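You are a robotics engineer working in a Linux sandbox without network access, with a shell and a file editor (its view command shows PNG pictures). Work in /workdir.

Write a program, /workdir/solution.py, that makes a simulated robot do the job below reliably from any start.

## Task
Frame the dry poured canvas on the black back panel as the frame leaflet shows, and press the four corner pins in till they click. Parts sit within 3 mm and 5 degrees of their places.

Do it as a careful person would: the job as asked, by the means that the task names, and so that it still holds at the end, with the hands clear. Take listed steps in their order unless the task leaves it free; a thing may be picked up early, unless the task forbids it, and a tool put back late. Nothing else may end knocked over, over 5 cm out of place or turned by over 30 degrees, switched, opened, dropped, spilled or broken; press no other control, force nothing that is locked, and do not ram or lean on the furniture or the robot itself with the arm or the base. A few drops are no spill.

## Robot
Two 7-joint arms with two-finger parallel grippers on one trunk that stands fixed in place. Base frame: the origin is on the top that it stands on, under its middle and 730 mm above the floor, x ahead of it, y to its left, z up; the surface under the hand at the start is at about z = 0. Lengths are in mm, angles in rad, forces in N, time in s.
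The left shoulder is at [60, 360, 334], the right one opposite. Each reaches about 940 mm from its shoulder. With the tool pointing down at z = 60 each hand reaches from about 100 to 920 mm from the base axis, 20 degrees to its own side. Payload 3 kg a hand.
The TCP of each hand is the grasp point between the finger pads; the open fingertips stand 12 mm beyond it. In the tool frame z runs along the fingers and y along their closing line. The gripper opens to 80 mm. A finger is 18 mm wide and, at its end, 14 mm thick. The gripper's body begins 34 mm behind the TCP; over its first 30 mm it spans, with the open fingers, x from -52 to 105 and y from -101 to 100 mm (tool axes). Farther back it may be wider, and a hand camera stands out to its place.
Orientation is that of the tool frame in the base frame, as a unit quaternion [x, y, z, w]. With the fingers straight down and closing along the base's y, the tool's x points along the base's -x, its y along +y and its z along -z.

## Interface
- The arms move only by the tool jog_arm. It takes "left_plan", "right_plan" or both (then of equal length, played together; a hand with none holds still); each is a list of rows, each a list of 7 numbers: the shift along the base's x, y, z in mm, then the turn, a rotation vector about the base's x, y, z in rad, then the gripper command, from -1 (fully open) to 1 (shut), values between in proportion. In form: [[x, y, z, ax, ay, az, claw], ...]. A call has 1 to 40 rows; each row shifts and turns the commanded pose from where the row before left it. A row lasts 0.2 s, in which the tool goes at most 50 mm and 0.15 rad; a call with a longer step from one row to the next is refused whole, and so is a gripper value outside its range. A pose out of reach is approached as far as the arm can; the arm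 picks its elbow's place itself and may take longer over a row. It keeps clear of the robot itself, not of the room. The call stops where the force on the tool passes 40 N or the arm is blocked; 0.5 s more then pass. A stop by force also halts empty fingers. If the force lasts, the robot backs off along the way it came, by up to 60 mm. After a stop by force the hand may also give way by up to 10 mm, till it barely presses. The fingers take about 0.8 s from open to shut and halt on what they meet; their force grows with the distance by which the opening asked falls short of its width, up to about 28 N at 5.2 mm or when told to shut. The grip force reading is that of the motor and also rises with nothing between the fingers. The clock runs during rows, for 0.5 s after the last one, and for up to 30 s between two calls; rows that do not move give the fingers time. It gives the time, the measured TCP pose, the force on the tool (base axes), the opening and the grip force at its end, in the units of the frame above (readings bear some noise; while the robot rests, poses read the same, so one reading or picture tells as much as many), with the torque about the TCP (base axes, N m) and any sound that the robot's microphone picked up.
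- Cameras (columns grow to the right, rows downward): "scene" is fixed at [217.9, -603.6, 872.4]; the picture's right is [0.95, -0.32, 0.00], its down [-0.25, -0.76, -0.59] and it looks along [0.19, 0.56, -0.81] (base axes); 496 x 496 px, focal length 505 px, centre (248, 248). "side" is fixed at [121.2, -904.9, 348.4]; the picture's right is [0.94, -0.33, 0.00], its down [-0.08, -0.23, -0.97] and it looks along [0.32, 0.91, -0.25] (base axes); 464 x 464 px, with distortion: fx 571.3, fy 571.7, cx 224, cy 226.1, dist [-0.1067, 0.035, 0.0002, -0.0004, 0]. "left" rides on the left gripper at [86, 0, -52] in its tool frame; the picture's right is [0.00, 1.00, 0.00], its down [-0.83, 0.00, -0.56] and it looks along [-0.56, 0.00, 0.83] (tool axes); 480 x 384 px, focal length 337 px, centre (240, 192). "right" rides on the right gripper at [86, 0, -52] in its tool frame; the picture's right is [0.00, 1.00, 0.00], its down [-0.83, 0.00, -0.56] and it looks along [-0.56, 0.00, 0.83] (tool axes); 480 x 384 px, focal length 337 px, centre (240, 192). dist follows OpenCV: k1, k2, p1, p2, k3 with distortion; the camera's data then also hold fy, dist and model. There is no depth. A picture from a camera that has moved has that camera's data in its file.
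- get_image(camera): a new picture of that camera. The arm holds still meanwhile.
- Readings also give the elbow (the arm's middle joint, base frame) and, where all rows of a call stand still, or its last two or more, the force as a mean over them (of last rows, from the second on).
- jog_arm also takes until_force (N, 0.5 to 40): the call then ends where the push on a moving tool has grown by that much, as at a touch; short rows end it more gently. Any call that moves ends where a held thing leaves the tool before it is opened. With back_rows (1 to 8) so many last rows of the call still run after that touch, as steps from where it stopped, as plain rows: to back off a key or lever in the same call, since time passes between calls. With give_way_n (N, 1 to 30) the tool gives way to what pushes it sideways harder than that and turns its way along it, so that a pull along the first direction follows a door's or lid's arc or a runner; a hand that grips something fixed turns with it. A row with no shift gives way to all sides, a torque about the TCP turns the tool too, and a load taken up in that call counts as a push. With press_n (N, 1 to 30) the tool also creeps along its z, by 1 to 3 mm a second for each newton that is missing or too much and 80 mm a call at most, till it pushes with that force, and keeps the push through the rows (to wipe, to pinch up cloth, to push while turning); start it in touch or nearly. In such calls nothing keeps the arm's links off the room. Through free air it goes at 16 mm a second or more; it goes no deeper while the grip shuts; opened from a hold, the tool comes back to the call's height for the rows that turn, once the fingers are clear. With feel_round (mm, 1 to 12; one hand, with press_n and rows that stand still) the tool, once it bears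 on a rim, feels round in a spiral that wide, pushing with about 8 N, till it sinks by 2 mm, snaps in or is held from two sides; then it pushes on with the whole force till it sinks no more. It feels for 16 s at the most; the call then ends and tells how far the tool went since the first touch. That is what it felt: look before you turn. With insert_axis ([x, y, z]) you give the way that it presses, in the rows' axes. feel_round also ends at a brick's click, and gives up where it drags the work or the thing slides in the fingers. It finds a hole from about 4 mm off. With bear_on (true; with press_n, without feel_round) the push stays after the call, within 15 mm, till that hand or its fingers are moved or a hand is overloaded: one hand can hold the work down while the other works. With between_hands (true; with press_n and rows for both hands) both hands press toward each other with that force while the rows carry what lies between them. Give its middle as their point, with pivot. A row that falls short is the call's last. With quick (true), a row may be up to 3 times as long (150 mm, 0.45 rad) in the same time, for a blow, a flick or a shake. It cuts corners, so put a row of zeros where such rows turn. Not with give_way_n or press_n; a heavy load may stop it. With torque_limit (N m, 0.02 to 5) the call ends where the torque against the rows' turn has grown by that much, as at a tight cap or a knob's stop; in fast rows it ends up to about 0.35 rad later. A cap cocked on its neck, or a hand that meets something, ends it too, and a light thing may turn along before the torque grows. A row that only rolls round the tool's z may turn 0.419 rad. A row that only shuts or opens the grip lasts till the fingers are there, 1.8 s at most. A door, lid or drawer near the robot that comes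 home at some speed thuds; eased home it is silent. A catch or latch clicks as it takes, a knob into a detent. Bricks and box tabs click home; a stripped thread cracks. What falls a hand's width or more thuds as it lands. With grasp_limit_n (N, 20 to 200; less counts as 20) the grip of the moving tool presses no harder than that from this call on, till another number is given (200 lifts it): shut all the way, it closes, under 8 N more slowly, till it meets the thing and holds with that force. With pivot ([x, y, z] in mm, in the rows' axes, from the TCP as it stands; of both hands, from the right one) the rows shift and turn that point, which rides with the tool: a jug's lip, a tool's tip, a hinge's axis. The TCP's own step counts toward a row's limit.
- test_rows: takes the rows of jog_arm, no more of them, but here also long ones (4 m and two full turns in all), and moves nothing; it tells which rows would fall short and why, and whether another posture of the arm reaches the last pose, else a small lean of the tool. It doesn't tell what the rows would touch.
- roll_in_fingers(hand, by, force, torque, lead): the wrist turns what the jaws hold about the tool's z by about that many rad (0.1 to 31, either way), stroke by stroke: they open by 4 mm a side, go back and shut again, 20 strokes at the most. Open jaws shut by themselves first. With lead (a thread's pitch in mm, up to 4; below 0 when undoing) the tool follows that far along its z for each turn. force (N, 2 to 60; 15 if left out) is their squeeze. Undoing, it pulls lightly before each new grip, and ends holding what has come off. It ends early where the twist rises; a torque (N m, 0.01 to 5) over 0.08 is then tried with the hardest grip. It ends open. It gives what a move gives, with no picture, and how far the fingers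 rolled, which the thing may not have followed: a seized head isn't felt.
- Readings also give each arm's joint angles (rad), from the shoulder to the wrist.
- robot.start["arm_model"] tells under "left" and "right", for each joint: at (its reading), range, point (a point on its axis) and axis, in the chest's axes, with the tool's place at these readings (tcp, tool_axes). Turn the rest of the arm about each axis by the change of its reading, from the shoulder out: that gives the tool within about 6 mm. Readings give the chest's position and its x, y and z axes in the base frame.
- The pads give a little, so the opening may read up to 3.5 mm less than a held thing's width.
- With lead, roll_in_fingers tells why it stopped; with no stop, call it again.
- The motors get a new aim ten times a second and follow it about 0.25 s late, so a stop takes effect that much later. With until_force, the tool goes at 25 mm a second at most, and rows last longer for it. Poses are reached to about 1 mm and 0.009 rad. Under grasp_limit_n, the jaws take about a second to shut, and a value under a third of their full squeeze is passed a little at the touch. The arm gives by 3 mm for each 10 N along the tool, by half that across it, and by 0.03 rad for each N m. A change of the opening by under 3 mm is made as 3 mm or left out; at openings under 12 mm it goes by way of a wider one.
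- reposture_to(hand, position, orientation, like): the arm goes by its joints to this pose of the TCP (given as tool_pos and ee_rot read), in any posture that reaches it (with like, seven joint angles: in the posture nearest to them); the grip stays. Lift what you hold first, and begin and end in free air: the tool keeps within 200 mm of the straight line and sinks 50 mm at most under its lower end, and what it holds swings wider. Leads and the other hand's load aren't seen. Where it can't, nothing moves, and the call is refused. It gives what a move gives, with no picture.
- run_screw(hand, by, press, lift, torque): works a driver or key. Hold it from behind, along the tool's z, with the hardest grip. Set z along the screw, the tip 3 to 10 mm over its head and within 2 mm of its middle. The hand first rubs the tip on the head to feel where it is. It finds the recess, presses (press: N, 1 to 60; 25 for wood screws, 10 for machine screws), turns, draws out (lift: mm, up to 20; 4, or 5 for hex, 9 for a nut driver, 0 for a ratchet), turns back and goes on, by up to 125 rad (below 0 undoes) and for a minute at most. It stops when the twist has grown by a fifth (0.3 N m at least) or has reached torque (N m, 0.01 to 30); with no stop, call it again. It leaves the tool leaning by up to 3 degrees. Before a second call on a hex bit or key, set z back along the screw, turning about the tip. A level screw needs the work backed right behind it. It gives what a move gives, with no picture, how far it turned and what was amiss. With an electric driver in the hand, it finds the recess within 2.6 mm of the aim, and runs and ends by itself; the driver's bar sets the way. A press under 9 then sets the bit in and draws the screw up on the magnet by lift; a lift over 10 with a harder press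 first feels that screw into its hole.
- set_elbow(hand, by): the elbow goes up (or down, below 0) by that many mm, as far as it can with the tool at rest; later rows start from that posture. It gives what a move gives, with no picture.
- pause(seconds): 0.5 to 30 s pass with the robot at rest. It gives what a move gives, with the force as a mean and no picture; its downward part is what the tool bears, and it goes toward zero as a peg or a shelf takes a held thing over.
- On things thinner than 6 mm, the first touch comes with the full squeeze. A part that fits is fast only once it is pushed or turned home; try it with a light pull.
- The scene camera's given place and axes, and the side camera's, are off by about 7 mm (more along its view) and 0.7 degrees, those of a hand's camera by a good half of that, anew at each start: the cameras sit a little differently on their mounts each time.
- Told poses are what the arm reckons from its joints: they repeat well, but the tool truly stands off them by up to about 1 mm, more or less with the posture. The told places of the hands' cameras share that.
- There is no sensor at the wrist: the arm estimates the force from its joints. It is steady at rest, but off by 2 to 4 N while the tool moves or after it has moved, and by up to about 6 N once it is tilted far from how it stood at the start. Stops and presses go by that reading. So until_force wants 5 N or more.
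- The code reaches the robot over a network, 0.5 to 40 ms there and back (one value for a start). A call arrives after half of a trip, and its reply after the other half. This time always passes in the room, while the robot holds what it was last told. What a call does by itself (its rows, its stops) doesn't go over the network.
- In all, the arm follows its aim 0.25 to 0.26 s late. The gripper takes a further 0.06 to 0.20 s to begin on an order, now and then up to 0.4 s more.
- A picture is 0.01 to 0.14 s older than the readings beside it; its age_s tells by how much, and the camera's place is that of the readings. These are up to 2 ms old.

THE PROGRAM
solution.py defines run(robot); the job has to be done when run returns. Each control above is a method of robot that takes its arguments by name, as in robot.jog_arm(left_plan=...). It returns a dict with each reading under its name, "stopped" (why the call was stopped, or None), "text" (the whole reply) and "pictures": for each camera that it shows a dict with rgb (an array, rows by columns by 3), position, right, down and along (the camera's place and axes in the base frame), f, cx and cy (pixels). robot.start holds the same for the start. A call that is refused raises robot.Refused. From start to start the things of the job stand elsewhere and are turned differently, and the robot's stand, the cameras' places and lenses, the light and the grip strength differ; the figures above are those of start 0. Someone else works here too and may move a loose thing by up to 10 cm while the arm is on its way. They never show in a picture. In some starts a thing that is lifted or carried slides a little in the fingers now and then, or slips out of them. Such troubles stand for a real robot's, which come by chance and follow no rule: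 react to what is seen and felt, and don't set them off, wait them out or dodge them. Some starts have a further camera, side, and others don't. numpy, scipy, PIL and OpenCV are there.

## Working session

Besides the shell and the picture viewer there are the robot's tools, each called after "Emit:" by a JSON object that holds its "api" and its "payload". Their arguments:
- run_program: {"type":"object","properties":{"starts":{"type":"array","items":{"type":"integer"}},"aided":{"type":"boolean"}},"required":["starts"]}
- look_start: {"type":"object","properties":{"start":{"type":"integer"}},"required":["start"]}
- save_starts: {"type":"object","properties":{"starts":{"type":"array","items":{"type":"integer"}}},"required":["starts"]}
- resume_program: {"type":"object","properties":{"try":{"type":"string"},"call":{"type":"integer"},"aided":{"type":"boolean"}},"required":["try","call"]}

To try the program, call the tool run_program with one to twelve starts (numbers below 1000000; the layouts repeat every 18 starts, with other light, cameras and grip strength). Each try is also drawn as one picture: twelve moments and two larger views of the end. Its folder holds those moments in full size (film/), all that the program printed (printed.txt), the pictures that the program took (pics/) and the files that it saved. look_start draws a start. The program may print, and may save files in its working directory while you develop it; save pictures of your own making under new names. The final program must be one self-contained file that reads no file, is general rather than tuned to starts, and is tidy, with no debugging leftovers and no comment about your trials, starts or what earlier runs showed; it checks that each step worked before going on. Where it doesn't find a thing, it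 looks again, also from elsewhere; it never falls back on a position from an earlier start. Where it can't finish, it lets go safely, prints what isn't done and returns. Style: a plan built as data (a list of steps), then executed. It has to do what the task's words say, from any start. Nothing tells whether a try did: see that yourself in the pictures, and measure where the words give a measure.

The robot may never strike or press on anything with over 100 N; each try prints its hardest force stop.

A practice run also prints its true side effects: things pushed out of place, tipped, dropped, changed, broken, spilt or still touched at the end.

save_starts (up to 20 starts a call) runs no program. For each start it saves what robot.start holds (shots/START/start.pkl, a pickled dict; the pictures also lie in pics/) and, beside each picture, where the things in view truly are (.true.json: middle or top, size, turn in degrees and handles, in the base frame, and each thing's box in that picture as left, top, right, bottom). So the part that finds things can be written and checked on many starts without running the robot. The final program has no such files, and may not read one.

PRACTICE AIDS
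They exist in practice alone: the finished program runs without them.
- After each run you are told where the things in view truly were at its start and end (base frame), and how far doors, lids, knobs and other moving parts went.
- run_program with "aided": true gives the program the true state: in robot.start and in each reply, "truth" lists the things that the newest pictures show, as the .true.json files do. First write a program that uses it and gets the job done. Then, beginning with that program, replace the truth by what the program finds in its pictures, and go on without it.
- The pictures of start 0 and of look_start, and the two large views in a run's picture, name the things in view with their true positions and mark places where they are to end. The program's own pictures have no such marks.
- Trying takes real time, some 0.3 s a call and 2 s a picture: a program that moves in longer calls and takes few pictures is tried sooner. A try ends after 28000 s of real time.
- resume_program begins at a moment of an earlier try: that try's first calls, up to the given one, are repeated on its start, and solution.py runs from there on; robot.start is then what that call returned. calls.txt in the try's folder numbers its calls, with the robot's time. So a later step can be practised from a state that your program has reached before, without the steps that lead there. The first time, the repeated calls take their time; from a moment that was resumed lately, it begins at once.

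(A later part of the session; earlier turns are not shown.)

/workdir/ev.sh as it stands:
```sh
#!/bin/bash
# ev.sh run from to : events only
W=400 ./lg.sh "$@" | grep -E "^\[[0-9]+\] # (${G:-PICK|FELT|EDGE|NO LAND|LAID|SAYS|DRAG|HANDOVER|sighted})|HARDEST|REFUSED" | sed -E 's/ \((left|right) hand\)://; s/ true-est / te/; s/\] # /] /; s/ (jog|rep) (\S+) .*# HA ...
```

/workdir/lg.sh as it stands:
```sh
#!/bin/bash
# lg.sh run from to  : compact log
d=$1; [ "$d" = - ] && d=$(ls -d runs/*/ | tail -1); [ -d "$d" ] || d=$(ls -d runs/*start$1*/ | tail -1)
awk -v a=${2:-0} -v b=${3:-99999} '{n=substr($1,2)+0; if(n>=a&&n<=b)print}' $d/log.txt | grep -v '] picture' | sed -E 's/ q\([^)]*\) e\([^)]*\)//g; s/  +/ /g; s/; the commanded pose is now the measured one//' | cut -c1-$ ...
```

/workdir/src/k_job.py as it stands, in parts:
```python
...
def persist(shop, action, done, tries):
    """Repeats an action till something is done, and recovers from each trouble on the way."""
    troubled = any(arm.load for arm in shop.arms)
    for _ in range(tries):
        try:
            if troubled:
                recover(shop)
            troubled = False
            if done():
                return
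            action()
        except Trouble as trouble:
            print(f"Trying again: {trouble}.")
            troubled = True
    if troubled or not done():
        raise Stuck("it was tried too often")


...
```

```bash
cd /workdir; for s in 189 193 196 187 182 197; do echo == $s; G='FELT|EDGE|NO LAND|SAYS|DRAG|END' W=120 ./ev.sh $s | sed -E 's/Trying again: //; s/ +/ /g'; done
```

```text
== 189
[111] FELT spacer True [] end [-0.6 -0.4 3.3] depth 3.0
[159] FELT spacer True [] end [0.7 0.3 3.5] depth 3.0
[241] SAYS a canvas has been moved.
[337] SAYS a canvas has been moved.
[605] FELT lower rail True [] end [0.1 0.3 3.7] depth 3.7
[659] FELT lower rail True [9.9, 9.8, 10.0, 10.3] end [-1.2 0.7 4.2] depth 4.2
[705] EDGE [ 1.5 -0. 0. ]
[707] FELT upper rail True [] end [-0.6 0.2 3.6] depth 3.0
[754] EDGE [-0.2 0. 0. ]
[756] FELT upper rail True [] end [-0.4 -0.1 4.3] depth 3.0
[806] FELT pin True [] end [-0.7 -0.3 29.7] depth 30.0
[851] FELT pin True [] end [ 0. -0.5 29.9] depth 30.0
[939] FELT pin True [37.9] end [-0.1 -0.8 30.2] depth 30.0
[968] SAYS the left arm stopped short (out of reach).
[1044] FELT pin True [] end [-0.5 -0. 29.4] depth 30.0
[1058] SAYS The canvas is framed.
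[1058] END cpu 450 real 1597
== 193
[109] FELT spacer True [] end [-0.2 -0.1 3.2] depth 3.0
[159] FELT spacer True [8.4, 8.3, 8.4] end [ 0.7 -1.4 3.9] depth 3.0
[226] SAYS a canvas is not where it was.
[369] FELT lower rail True [] end [-0.4 -0.2 3.9] depth 3.0
[418] FELT lower rail True [] end [-0. -0.2 3. ] depth 3.2
[461] reposture_to seat/swing REFUSED it found no way there; nothing moved [ 352. -100. 125.] [ 1.1 0.3 -0. 2.2 -0.6 0.7
[469] EDGE None
[481] EDGE [-2.3 -0. 0. ]
[483] FELT upper rail True [] end [ 0.3 -0.7 3. ] depth 3.5
[561] EDGE [0.6 0. 0. ]
[563] FELT upper rail True [] end [ 0.5 -0.3 4.5] depth 3.8
[607] reposture_to seat/swing REFUSED it found no way there; nothing moved [ 442. -103. 171.] [ 0.3 0.1 0. 2.6 1.6 0.9 -
[627] FELT pin True [39.7, 39.4, 39.4, 39.4, 39.6, 39.4] end [-0.4 -3.2 29.8] depth 30.0
[657] SAYS the left arm stopped short (out of reach).
[658] inspect/close_views/two_views/make_way/park HARDEST 48 N stopped in row 2 the arm was blocked (forearm on somethin
[658] SAYS the left arm stopped short (stopped in row 2 the arm was blocked (forearm on something outside)
[659] inspect/close_views/two_views/make_way/park HARDEST 89 N stopped in row 3 the arm was blocked
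[659] SAYS the left arm stopped short (stopped in row 3 the arm was blocked).
[696] FELT pin True [] end [ 0.9 0.3 30. ] depth 30.0
[777] FELT pin True [] end [-0.3 0.6 29.5] depth 30.0
[855] FELT pin True [] end [ 0.2 -0. 30.1] depth 30.0
[869] SAYS The canvas is framed.
[869] END cpu 377 real 1496
== 196
[107] FELT spacer True [] end [-0.2 -0.3 2.4] depth 3.0
[151] FELT spacer True [] end [-0.3 -0.4 3.9] depth 3.0
[326] SAYS the left arm stopped short (stopped in row 2 the held thing left the tool).
[386] FELT lower rail True [11.7, 11.8, 12.0, 12.1] end [-1.7 0.4 6. ] depth 4.6
[433] EDGE [1.3 0. 0. ]
[435] FELT upper rail True [] end [0.3 0.5 3.4] depth 3.0
[473] reposture_to seat/swing REFUSED it found no way there; nothing moved [354. -49. 180.] [ 1. 0.1 -0. 2.4 -0.6 0.8 1.
[482] EDGE [-0.4 -0. 0. ]
[484] FELT upper rail True [] end [ 0.4 -0.1 4.9] depth 3.8
[531] FELT pin True [] end [ 0.3 0.6 29.7] depth 30.0
[577] FELT pin True [] end [-0.2 -0. 29.1] depth 30.0
[615] SAYS the left arm stopped short (stopped in row 4 the held thing left the tool).
[653] SAYS a pin is not where it was.
[722] FELT pin True [] end [-0. -0.1 29.1] depth 30.0
[747] SAYS a pin is not where it was.
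[895] SAYS a pin is not where it was.
[1037] SAYS a pin is not where it was.
[1160] SAYS a pin is not where it was.
[1352] SAYS a pin is not where it was.
[1352] END cpu 1076 real 2479
== 187
[107] FELT spacer True [] end [-0.2 0. 3.5] depth 3.0
[156] FELT spacer True [6.6] end [1.1 0.6 5.8] depth 3.0
[311] SAYS the right arm has no clear way.
[313] SAYS the right arm has no clear way.
[348] FELT lower rail True [] end [-0.4 -0.2 3.6] depth 3.0
[399] FELT lower rail True [] end [-1. 0. 4.6] depth 3.3
[452] EDGE [-1.8 -0. 0. ]
[454] FELT upper rail True [] end [-0.2 -0.1 3.5] depth 3.0
[501] EDGE None
[513] EDGE [-2.1 -0. 0. ]
[515] FELT upper rail True [] end [ 0. -0.3 3.3] depth 3.4
[560] FELT pin True [] end [-0.3 0.1 29.4] depth 30.0
[609] FELT pin True [] end [ 0.7 0. 29.7] depth 30.0
[634] SAYS a pin is not where it was.
[653] SAYS the left arm stopped short (out of reach).
[691] FELT pin True [] end [ 0.1 -0.6 29.5] depth 30.0
[718] reposture_to take/swing REFUSED it found no way there; nothing moved [ 133. -236. 74.] [ 1.4 0.5 0. 2.1 0.9 0.5 -1
[728] SAYS there is no room to lay down a pin.
[729] SAYS there is no room to lay down a pin.
[730] SAYS there is no room to lay down a pin.
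[731] SAYS there is no room to lay down a pin.
[731] END cpu 312 real 1232
== 182
[109] FELT spacer True [] end [-0.2 0.4 3.9] depth 3.0
[142] SAYS the right arm stopped short (out of reach).
[142] SAYS the right arm has no clear way.
[142] SAYS the right arm has no clear way.
[142] SAYS the right arm has no clear way.
[142] SAYS the right arm has no clear way.
[142] SAYS the right arm has no clear way.
[142] SAYS the right arm has no clear way.
[142] SAYS the right arm has no clear way.
[142] END cpu 128 real 404
== 197
[101] SAYS the left arm stopped short (out of reach).
[104] SAYS the left arm stopped short (out of reach).
[107] SAYS the left arm stopped short (out of reach).
[110] SAYS the left arm stopped short (out of reach).
[113] SAYS the left arm stopped short (out of reach).
[116] SAYS the left arm stopped short (out of reach).
[119] SAYS the left arm stopped short (out of reach).
[122] SAYS the left arm stopped short (out of reach).
[122] END cpu 121 real 403
```

```bash
cd /workdir && G='.' W=140 ./ev.sh 189 160 560 | grep -v STATE | cut -c1-135 | head -40; echo; G='.' W=140 ./ev.sh 193 160 330 | grep -v STATE | head -12
```

```text
[160] LOWERED True drop 0.0
[172] inspect spacer 0.88 [ 0.5 0. -0. -0.7 -0.3 0. ] te[ 0.1 -1.5 0.5] tilt 0 at [-40. -0.5 33.5] misfit 0.7
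[187] inspect canvas 0.72 [-0.1 -0.3 0. 0.2 -0.4 0. ] te[ 0.2 -0.6 0.8] tilt 0 at [ 60.2 -280.2 50.2] misfit 286.9
[200] last_look canvas 0.54 [ 0.5 1.3 0. -0. 0. -0.8] te[-0.3 -1.9 0.8] tilt 0
[206] lay_canvas canvas 0.37 [ 0. 0.6 -0.6 0.5 -0.7 0.5] te[ 1.1 -1.5 0.1] tilt 0
[228] inspect canvas 0.55 [ 1.2 -0.7 5.4 -0.4 3.4 -0.4] te[ 0.9 -1.2 -0.9] tilt 5 at [ 1.2 -0.7 50.9] misfit 10.5
[241] last_look canvas 0.29 [ 1.1 -0.5 -0. 0. 0. -0.8] te[-0.2 -0.7 -0.8] tilt 5
[241] SAYS Trying again: a canvas has been moved.
[260] sighted canvas 0.50 [ 8. -2.3 54.5] up 1.00 level 0
[260] sighted canvas 0.50 [ 8. -2.3 54.5] up 1.00 level 12
[260] sighted canvas 0.50 [ 8. -2.3 54.5] up 1.00 level 45
[304] sighted canvas 0.36 [ -20.5 -445.7 63.2] up 0.96 level 0
[304] sighted canvas 0.36 [ -20.5 -445.7 63.2] up 0.96 level 12
[304] sighted canvas 0.36 [ -20.5 -445.7 63.2] up 0.96 level 45
[319] sighted canvas 0.60 [-0.5 -0.9 55. ] up 1.00 level 0
[329] inspect canvas 0.57 [ 3. 1.4 -1.9 0.3 2.3 0.2] te[-0.4 -2.4 -3.1] tilt 5 at [ 2.5 0.5 53.1] misfit 12.4
[337] last_look canvas 0.26 [ 0.1 -1.5 -0. 0. 0. -0.2] te[-0.5 -0.9 -3.1] tilt 5
[337] SAYS Trying again: a canvas has been moved.
[356] sighted canvas 0.53 [ 0.5 -2.1 52.9] up 1.00 level 0
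[356] sighted canvas 0.53 [ 0.5 -2.1 52.9] up 1.00 level 12
[356] sighted canvas 0.53 [ 0.5 -2.1 52.9] up 1.00 level 45
[376] sighted canvas 0.37 [-19.2 -4.7 59.1] up 1.00 level 0
[376] sighted canvas 0.37 [-19.2 -4.7 59.1] up 1.00 level 12
[376] sighted canvas 0.37 [-19.2 -4.7 59.1] up 1.00 level 45
[390] sighted canvas 0.45 [ 7.9 -73.2 59.5] up 1.00 level 0
[390] sighted canvas 0.45 [ 7.9 -73.2 59.5] up 1.00 level 12
[390] sighted canvas 0.45 [ 7.9 -73.2 59.5] up 1.00 level 45
[485] sighted canvas 0.55 [ 7.2 -0.6 54.4] up 1.00 level 0
[495] inspect canvas 0.58 [-8.6 0.4 -1.4 -0.6 -0.4 0.4] te[ 3.5 -1.8 -3.2] tilt 5 at [-1.4 -0.1 53.2] misfit 9.8
[503] last_look canvas 0.36 [-1.3 0. -0. 0. 0. -0.3] te[ 4.9 -1.8 -3.3] tilt 5
[509] lay_canvas canvas 0.23 [ 0. 0.2 0. 0.1 -0.2 0.2] te[ 4.1 -0.1 -5.5] tilt 6
[531] inspect canvas 0.82 [ 3.9 0.4 5.4 0. 4.6 -0.1] te[ 0.2 -0.3 -0.9] tilt 5 at [ 3.9 0.4 50.9] misfit 12.5
[544] last_look canvas 0.47 [ 0. -0.5 0. -0. 0. -1.1] te[ 0.2 0.1 -0.9] tilt 5
[550] lay_canvas canvas 0.24 [ 0. 1.1 -0. 0.4 -0.4 0.6] te[ 0.1 -1. -2.5] tilt 6

[160] LOWERED True drop 0.0
[172] inspect spacer 0.78 [ 0.2 0.4 0.3 -0.1 -0.1 -0.1] te[0.2 0.3 0.2] tilt 0 at [-39.6 -0.2 33.8] misfit 0.6
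[186] inspect canvas 0.75 [ 0.4 0.3 -0.4 -0.2 0. 0. ] te[ 0.3 -0.1 0.9] tilt 0 at [ 60.2 -279.8 50.1] misfit 286.3
[199] last_look canvas 0.60 [-0.1 0.5 0. 0. 0. -0.5] te[ 0.4 -0.6 0.9] tilt 0
[205] lay_canvas canvas 0.45 [ 0. -7.5 -1.1 -3.8 0.5 -0.5] te[0.5 7.7 0.6] tilt 0
[226] inspect canvas 0.40 [-0.4 -1.9 4.9 1.7 -0.5 0. ] te[0.9 9. 0.6] tilt 4 at [-0.4 -1.9 50.4] misfit 8.0
[226] sighted canvas 0.49 [ 0.1 -1.5 53.8] up 1.00 level 0
[226] sighted canvas 0.49 [ 0.1 -1.5 53.8] up 1.00 level 12
[226] sighted canvas 0.49 [ 0.1 -1.5 53.8] up 1.00 level 45
[226] SAYS Trying again: a canvas is not where it was.
[237] sighted canvas 0.52 [ 0.4 4. 53.1] up 1.00 level 0
[237] sighted canvas 0.52 [ 0.4 4. 53.1] up 1.00 level 12
```

```bash
cd /workdir && cat > lq.sh <<'E'
#!/bin/bash
# lq.sh start from to : log with joints
d=$1; [ -d "$d" ] || d=$(ls -d runs/*start$1*/ | tail -1)
awk -v a=${2:-0} -v b=${3:-99999} '{n=substr($1,2)+0; if(n>=a&&n<=b)print}' $d/log.txt | grep -vE '\] picture|every row is in reach|STATE' | sed -E 's/ e\([^)]*\)//; s/ t=[0-9]+//; s/  +/ /g; s/inspect\/close_views\/two_views/insp/; s/; the commanded.*//; s/the force on the tool changed.*/TOUCH/; s/ \((left|right) hand\)//; s/true-est /te/' | cut -c1-${W:-170}
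E
chmod +x lq.sh; ./lq.sh 193 648 663; echo; ./lq.sh 189 962 970; echo; ./lq.sh 187 648 655
```

```text
[648] test insp/within_reach/reaches/verdict left hand would fall short: row 5 (row 5: the arm would meet the robot's body; short by 3.0 mm and 0.611 rad; another posture
[649] jog insp L1 p(279.6 127.2 106.8) F(0.6 -1.5 1.4) w80.2 q(0.7 -0.0 0.0 2.8 0.4 0.7 0.4) 
[650] rep insp/swing L0 p(290.7 116.1 102.4) F(-2.3 0.2 0.2) w80.2 q(0.7 -0.0 0.1 2.8 0.2 0.6 -2.9) 
[651] jog insp L1 p(290.7 116.1 102.4) F(-2.3 0.1 0.2) w80.2 q(0.7 -0.0 0.1 2.8 0.2 0.6 -2.9) 
[652] # inspect pin 0.81 [-0.2 -0.2 -0.7 0.7 0.2 -0.1] te[ 0.2 -0.4 0.2] tilt 83 at [-86.7 129.5 17.8] misfit 62.9
[653] # PICK pin [-86.7 129.5 17.8] L1.9(l52 k0 d0.1)
[654] jog take L1 p(290.7 115.6 102.3) F(-2.6 -0.1 0.4) w21.7 q(0.7 -0.0 0.1 2.8 0.2 0.6 -2.9) 
[655] rep take/swing L0 p(329.7 109.9 236.6) F(-1.6 0.3 1.8) w21.7 q(0.8 -0.5 0.0 2.8 -0.3 0.7 -2.3) 
[656] rep take/swing L0 p(342.9 128.5 380.1) F(-2.6 0.0 1.4) w21.7 q(0.8 -0.9 0.0 2.9 -0.9 0.7 -1.8) 
[657] jog take L10 p(305.7 128.1 267.6) F(-1.3 0.1 1.5) w21.7 q(1.5 -0.9 -0.6 3.0 -1.5 1.1 -1.2) 
[657] # SAYS Trying again: the left arm stopped short (out of reach).
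[658] jog insp/make_way/park L10 p(309.5 127.4 280.3) F(-2.4 -0.5 0.8) w21.7 q(1.4 -0.9 -0.5 3.0 -1.4 1.0 -1.3) # HARDEST 48 N stopped in row 2: the arm was blocked (fore
[658] # SAYS Trying again: the left arm stopped short (stopped in row 2: the arm was blocked (forearm on something outside)
[659] jog insp/make_way/park L4 p(328.8 126.7 318.4) F(-2.2 1.2 0.5) w21.7 q(1.3 -0.9 -0.4 3.0 -1.3 1.0 -1.4) # HARDEST 89 N stopped in row 3: the arm was blocked
[659] # SAYS Trying again: the left arm stopped short (stopped in row 3: the arm was blocked
[660] jog insp/make_way/park L1 p(328.8 126.6 318.4) F(-2.2 1.2 0.5) w21.7 q(1.3 -0.9 -0.4 3.0 -1.3 1.0 -1.4) 
[661] rep insp/make_way/park/swing L0 p(460.5 309.7 476.0) F(-2.1 1.1 -0.3) w21.7 q(0.6 -0.6 -0.2 2.4 -0.6 1.4 -0.8) 
[662] rep insp/make_way/park/swing L0 p(479.7 400.0 600.5) F(-1.1 0.4 1.1) w21.7 q(-0.1 -0.3 -0.0 1.7 0.0 1.7 -0.1) 
[663] jog insp/make_way/park L1 p(479.7 399.7 600.2) F(-0.7 0.6 1.0) w21.7 q(-0.1 -0.3 -0.0 1.7 -0.0 1.7 -0.1) 

[962] rep insp/swing L0 p(237.6 78.9 136.3) F(-0.4 -0.6 -1.3) w79.6 q(1.1 -0.1 -0.0 2.8 -0.1 0.7 -3.4) 
[963] jog insp L1 p(238.6 79.6 135.9) F(-1.1 -1.2 -0.5) w79.6 q(1.1 -0.1 -0.0 2.8 -0.1 0.7 -3.4) 
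[964] # inspect pin 0.84 [ 0.2 0. 0.5 -0.6 3.2 0.1] te[-0. -1. 0.4] tilt 82 at [-132.9 100. 16.6] misfit 65.8
[965] # PICK pin [-132.9 100. 16.6] L6.1(l-33fs k0 d4.0)
[966] jog take L1 p(238.4 79.5 135.8) F(-0.8 -1.2 -0.5) w28.7 q(1.1 -0.1 -0.0 2.8 -0.1 0.7 -3.4) 
[967] rep take/swing L0 p(223.7 150.4 355.5) F(-2.8 -0.1 -1.5) w28.7 q(1.4 -1.0 0.0 2.9 -0.7 1.4 -1.2) 
[968] jog take L9 p(223.4 151.0 209.8) F(-2.3 0.8 1.0) w28.7 q(2.1 -0.9 -0.8 3.0 -1.2 1.5 -0.7) 
[968] # SAYS Trying again: the left arm stopped short (out of reach).
[969] jog insp/make_way/park L2 p(223.7 151.2 260.3) F(-2.4 -0.9 -0.2) w28.7 q(2.0 -1.0 -0.7 3.0 -1.1 1.7 -0.8) 
[970] rep insp/make_way/park/swing L0 p(337.5 275.4 396.8) F(-1.4 -1.3 -0.3) w28.7 q(1.5 -1.0 -0.6 2.6 -0.9 2.0 -0.5) 

[648] jog insp L1 p(222.7 42.1 132.2) F(1.5 -1.0 0.5) w79.8 q(0.9 -0.1 0.1 2.8 0.5 0.6 -2.2) 
[649] # inspect pin 0.82 [-0.1 0.2 0.3 0.6 -0.5 -0.3] te[0.8 0.2 0.1] tilt 65 at [-150.7 -35.3 11.9] misfit 100.0
[650] # PICK pin [-150.7 -35.3 11.9] L4.4(l39 k10 d0.3)
[651] jog take L1 p(222.7 41.5 132.2) F(1.3 -1.2 0.1) w25.2 q(0.9 -0.1 0.1 2.8 0.5 0.6 -2.2) 
[652] rep take/swing L0 p(159.5 31.1 298.6) F(0.7 -2.5 -1.8) w25.2 q(1.5 -0.8 -0.3 2.9 -0.2 0.8 -3.6) 
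[653] jog take L7 p(159.9 30.5 97.6) F(0.4 -1.4 0.8) w25.2 q(2.9 -0.1 -1.7 3.0 -0.2 -0.1 -3.6) 
[653] # SAYS Trying again: the left arm stopped short (out of reach).
[654] jog recover/set_gap L3 p(159.9 30.5 97.6) F(0.5 -1.3 0.8) w32.4 q(2.9 -0.1 -1.7 3.0 -0.2 -0.1 -3.6) 
[655] jog recover L3 p(159.2 30.3 118.1) F(0.8 -2.7 -0.5) w32.4 q(2.1 -0.1 -1.0 3.0 -0.7 -0.0 -3.3) 
```

```bash
cd /workdir && wc -l src/*.py && cat mk.sh && cat src/a_geometry.py src/c_model.py
```

```text
  116 src/a_geometry.py
  348 src/b_vision.py
  136 src/c_model.py
  181 src/d_find.py
  210 src/e_arm.py
  132 src/f_room.py
  137 src/g_shop.py
  201 src/h_grips.py
  448 src/i_skills.py
  174 src/k_job.py
 2083 total
#!/bin/bash
# mk.sh [exp file] [run dir, call]  -> solution.py ; with run dir and call, embeds the state kept there
cat src/[a-y]_*.py exp/rec.py > solution.py
if [ -n "$2" ]; then python3 - "$2" "$3" >> solution.py <<'P'
import pickle,sys,glob,base64,zlib,os
d=sys.argv[1]; d=d if os.path.isdir(d) else sorted(glob.glob(f'runs/{d}_*'))[-1]
s=pickle.load(open(d+'/states.pkl','rb'))[int(sys.argv[2])]
print('import base64,zlib\nRESUME=pickle.loads(zlib.decompress(base64.b64decode(%r)))'%base64.b64encode(zlib.compress(pickle.dumps(s))))
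P
fi
[ -n "$LAST" ] && echo "LAST=$LAST" >> solution.py
cat "${1:-exp/t2.py}" >> solution.py
import collections
import contextlib
import itertools
import math

import cv2
import numpy as np
from scipy.linalg import block_diag
from scipy.spatial.transform import Rotation

# ---------------------------------------------------------------------------------------------
# Geometry. Poses are 4 x 4 matrices, lengths are in mm and named angles in degrees.
# ---------------------------------------------------------------------------------------------

UP = np.array([0.0, 0.0, 1.0])


def unit(v):
    return v / np.maximum(np.linalg.norm(v, axis=-1, keepdims=True), 1e-9)


def ramp(x, low, high):
    """0 at low and 1 at high."""
    return np.clip((x - low) / (high - low), 0, 1)


def wrapped(degrees):
    return (degrees + 180) % 360 - 180


def pose(rotation=np.eye(3), place=(0, 0, 0)):
    T = np.eye(4)
    T[:3, :3], T[:3, 3] = rotation, place
    return T


def shift(x=0.0, y=0.0, z=0.0):
    return pose(place=(x, y, z))


def turn(axis, degrees):
    c, s = math.cos(math.radians(degrees)), math.sin(math.radians(degrees))
    i, j = {"x": (1, 2), "y": (2, 0), "z": (0, 1)}[axis]
    T = np.eye(4)
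    T[i, i], T[i, j], T[j, i], T[j, j] = c, -s, s, c
    return T


def twist(v):
    """The pose of a shift v[:3] and a rotation vector v[3:]."""
    return pose(cv2.Rodrigues(np.array(v[3:], float))[0], v[:3])


def untwist(T):
    return np.r_[T[:3, 3], Rotation.from_matrix(T[:3, :3]).as_rotvec()]


def inverse(T):
    return pose(T[:3, :3].T, -T[:3, :3].T @ T[:3, 3])


def apply(T, points):
    return np.asarray(points, float) @ T[:3, :3].T + T[:3, 3]


def step_between(A, B):
    """The shift and the rotation vector, in base axes, that lead from pose A to pose B."""
    return np.r_[B[:3, 3] - A[:3, 3], Rotation.from_matrix(B[:3, :3] @ A[:3, :3].T).as_rotvec()]


def stepped(A, step):
    return pose(twist(step)[:3, :3] @ A[:3, :3], A[:3, 3] + step[:3])


def heading(v):
    return math.degrees(math.atan2(v[1], v[0]))


def angle_between(a, b):
    return math.degrees(math.acos(np.clip(unit(a) @ unit(b), -1, 1)))


def box(x, y, z, T=np.eye(4)):
    """A box, given by its ranges in the frame T, as (pose of its middle, half sizes)."""
    ranges = np.array([x, y, z], float)
    return T @ shift(*ranges.mean(1)), abs(ranges[:, 1] - ranges[:, 0]) / 2


def beam(start, end, half):
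    """A box of square section round the line between two points."""
    along = unit(end - start)
    across = unit(np.cross(along, UP) + 1e-6)
    return (pose(np.c_[across, np.cross(along, across), along], (start + end) / 2),
            half + math.dist(start, end) / 2 * UP)


def placed(T, boxes):
    return [(T @ B, half) for B, half in boxes]


def inside(points, boxes, margin=0.0):
    return np.any([(abs(apply(inverse(B), points)) < half + margin).all(-1) for B, half in boxes], 0)


def hidden(eye, points, boxes, margin=0.0):
    """Which points lie behind or in one of the boxes, as seen from the eye."""
    if not len(boxes) or not len(points):
        return np.zeros(len(points), bool)
    B = np.array([b for b, _ in boxes])
    half = np.array([h for _, h in boxes])[:, None] + margin
    start = (eye - B[:, None, :3, 3]) @ B[:, :3, :3]
    ray = (points - eye) @ B[:, :3, :3]
    ray[abs(ray) < 1e-9] = 1e-9
    a, b = (-half - start) / ray, (half - start) / ray
    enter, leave = np.minimum(a, b).max(2), np.maximum(a, b).min(2)
    return ((enter < leave) & (enter < 1) & (leave > 0)).any(0)


# ---------------------------------------------------------------------------------------------
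# The kit, the bench and the gripper. A part's frame lies in its middle. The bench's frame lies
# on the table under the middle of the back panel, with the pin holder towards -y.
# ---------------------------------------------------------------------------------------------

BOARD_TOP, PANEL_TOP, CANVAS_TOP, FRAME_TOP = 12.0, 21.0, 54.0, 55.0
PEG_HEIGHT = 9.0
BOTH = (-1, 1)


def make_spacer():
    spacer = Shape("spacer", [box((-74, 74), (-10, 10), (-12.5, 3.5)),
                              box((-49, 49), (-10, 10), (3.5, 12.5))], white)
    half = [(74, -12.5), (74, 3.5), (49, 3.5), (49, 9.5), (46, 12.5)]
    return spacer.add_prism(half + [(-x, z) for x, z in half[::-1]], 9.7)


def make_rail(name, side):
    """A rail whose tongues are its lower half (side -1) or its upper half (side 1)."""
    rail = Shape(name, [box((-100, 100), (-10, 10), (0, 17 * side)),
                        box((-79.5, 79.5), (-10, 10), (0, -17 * side))], brown)
    half = [(79.5, -17 * side), (79.5, 0), (100, 0), (100, 17 * side)][::side]
    rail.rings = [(np.array([90.0 * s, 0, max(0, 17 * side)]), 3.6, 1) for s in BOTH]
    return rail.add_prism(half + [(-x, z) for x, z in half[::-1]], 10)


TIP, HEAD = -24.5 * UP, 20 * UP


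def make_pin():
    pin = Shape("pin", [box((-7.5, 7.5), (-7.5, 7.5), (15.5, 24.5)), box((-3, 3), (-3, 3), (-24.5, 15.5))],
                brass, long_axis=2, rounding=2.3)
    pin.lathes = [(np.zeros(3), [(0, -24.5), (1.5, -24.5), (3, -21.5), (3, 15.5), (7.4, 15.5), (7.4, 23.3),
                                 (6.2, 24.5), (0, 24.5)])]
    pin.core = np.array([(0, 0, z) for z in range(-20, 15, 3)]
                        + [(x, y, 20) for x, y in lattice((3.5, 3.5), 3.5)], float)
    pin.skin = np.concatenate([r * circle(12)[0] + z * UP for r, z in
                               [(7.5, 24), (7.5, 15.5), (1.5, -24.5), *((3, z) for z in range(-21, 15, 4))]])
    return pin


def make_canvas():
    """The canvas, whose rounded edges make it look a little smaller than it is."""
    canvas = Shape("canvas", [box((-75, 75), (-75, 75), (-8.5, 8.5))], painted, rounding=3.2)
    return canvas.add_blocks([box((-74.7, 74.7), (-74.7, 74.7), (-8, 5.7))])


PEGS = [(a * x, b * y) for x, y in ((40, 30), (90, 40), (40, 90)) for a in BOTH for b in BOTH]
CORNERS = [(90 * a, 90 * b) for a in BOTH for b in BOTH]


def make_slab():
    slab = [box((-100, 100), (-100, 100), (BOARD_TOP, PANEL_TOP))]
    return Shape("back panel", slab).add_blocks(slab)


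def make_panel():
    panel = make_slab()
    peg = [(0, 0), (3.8, 0), (3.8, 6), (2.7, 9), (0, 9)]
    panel.lathes = [(np.array([x, y, PANEL_TOP]), peg) for x, y in PEGS]
    panel.rings = [(np.array([x, y, PANEL_TOP]), 3.5, 1) for x, y in CORNERS]
    return panel


LEAN = turn("y", -60)


def make_leaflet():
    """The leaning sheet with its three darkest drawings, in a frame at the middle of its foot."""
    leaflet = Shape("leaflet", [box((6, 308), (-210, 210), (-6, -0.5), LEAN),
                                box((152, 200), (-210, 210), (0, 265))], black, long_axis=1)
    drawings = [[(28, -196.5), (117.5, -196.5), (117.5, -106.5), (28, -106.5)],
                [(189.5, 195), (225, 161.5), (204, 105), (168, 138)],
                [(76.5, -7), (110, -41), (91, -96), (81, -96), (46, -62.5), (67, -7)]]
    drawings = [apply(LEAN, np.c_[corners, np.zeros(len(corners))]) for corners in drawings]
    for corners in drawings:
        for start, end in zip(corners, np.roll(corners, -1, 0)):
            leaflet.add_edge(start, end - start, LEAN[:3, 2], LEAN[:3, 2], 5)
    leaflet.core = np.concatenate([c + share * (c.mean(0) - c) for c in drawings for share in (0.15, 0.6)])
    return leaflet


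SPACER, PIN, CANVAS, LEAFLET = make_spacer(), make_pin(), make_canvas(), make_leaflet()
SLAB, PANEL = make_slab(), make_panel()
RAILS = LOWER_RAIL, UPPER_RAIL = make_rail("lower rail", -1), make_rail("upper rail", 1)

HOLDER = box((-87.5, 87.5), (-168, -147.6), (BOARD_TOP, 55))
BOARD = Shape("board", [box((-145, 145), (-380, 380), (0, BOARD_TOP)), HOLDER])
BOARD.add_blocks(BOARD.boxes, 8)
STOPS = [box((-40, 40), (100.2, 110.4), (BOARD_TOP, 19), turn("z", a)) for a in (0, 90, 180, 270)]
RESTS = [box((-14, 134), (y - 5, y + 5), (BOARD_TOP, 42)) for y in (-245, -314)]
FIXTURES = BOARD.boxes + PANEL.boxes + STOPS + RESTS
PEG_BOXES = [box((x - 4, x + 4), (y - 4, y + 4), (PANEL_TOP, 30)) for x, y in PEGS]
SOCKETS = [shift(x, -158, 39.5) for x in (-75, -25, 25, 75)] + [shift(x, y, 48) for x, y in CORNERS]
LAUNDRY = [box((-135, 105), (-620, -405), (0, 45)), box((-132, 182), (398, 642), (0, 51)),
           box((-95, 145), (430, 625), (0, 70)), box((-95, 145), (490, 625), (0, 120))]
WALLS = [box((-500, 600), (645, 900), (0, 2000)), box((392, 700), (-1000, 900), (0, 2000))]
BEYOND_BOARD = [box((0, 308), (-500, 500), (-6, 0), shift(150) @ LEAN), box((300, 450), (-500, 500), (0, 265))]

# The robot's own stand: the mast in the base frame, and an arm's column from under its shoulder.
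MAST = [box((-22, 22), (-22, 22), (0, 900)), box((-110, 76), (-32, 28), (0, 110)), box((-50, 50), (-50, 50), (0, 45))]
COLUMN = [box((-63, 63), (-26, 26), (0, 400), turn("z", a)) for a in range(0, 180, 45)]
COLUMN += [box((-150, 0), (-95, 95), (0, 20)), box((-150, 0), (-68, 68), (0, 130))]

# Where the leaflet puts each kind of part, in the bench's frame.
SEATS = {
    SPACER: [shift(40 * s, 0, 33.5) @ turn("z", 90) for s in BOTH],
    CANVAS: [shift(0, 0, 45.5)],
    LOWER_RAIL: [turn("z", a) @ shift(0, -90, 38) for a in (90, 270)],
    UPPER_RAIL: [turn("z", a) @ shift(0, -90, 38) for a in (0, 180)],
    PIN: [shift(x, y, 39.5) for x, y in CORNERS],
}

DOWN = turn("y", 180)
FINGERTIP, FULL_OPENING = 12.0, 80.0
CAMERA_PLACE, CAMERA_LEAN = np.array([86.0, 0, -52]), 34.2
HAND_BOXES = [box((-23, 23), (-104, 104), (-60, -31)), box((-34, 34), (-104, 104), (-110, -60)),
              box((-56, -31), (-20, 20), (-86, -42)),
              box((-17, 17), (-17, 17), (-15, 15), shift(89.7, 0, -65.8) @ turn("y", 52)),
              box((25, 85), (-10, 10), (-98, -68)), box((-47, 47), (-47, 47), (-275, -108)),
              box((0, 75), (0, 75), (-150, -105))]


def finger_boxes(inside, outside):
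    """The room that the fingers pass through between two openings."""
    return [b for s in BOTH for b in (
        box((-9, 9), (s * inside / 2, s * (outside / 2 + 14)), (-6, FINGERTIP)),
        box((-10.5, 10.5), (s * (inside / 2 + 3), s * (outside / 2 + 20)), (-14, -6)),
        box((-10.5, 10.5), (s * (inside / 2 + 6), s * (outside / 2 + 26)), (-34, -14)))]


def finger_blinds(T, opening):
    """What the fingers hide from their hand's camera."""
    return [box((-12, 12), (s * (opening / 2 - 1), s * (opening / 2 + 28)), (-40, 14), T) for s in BOTH]
```

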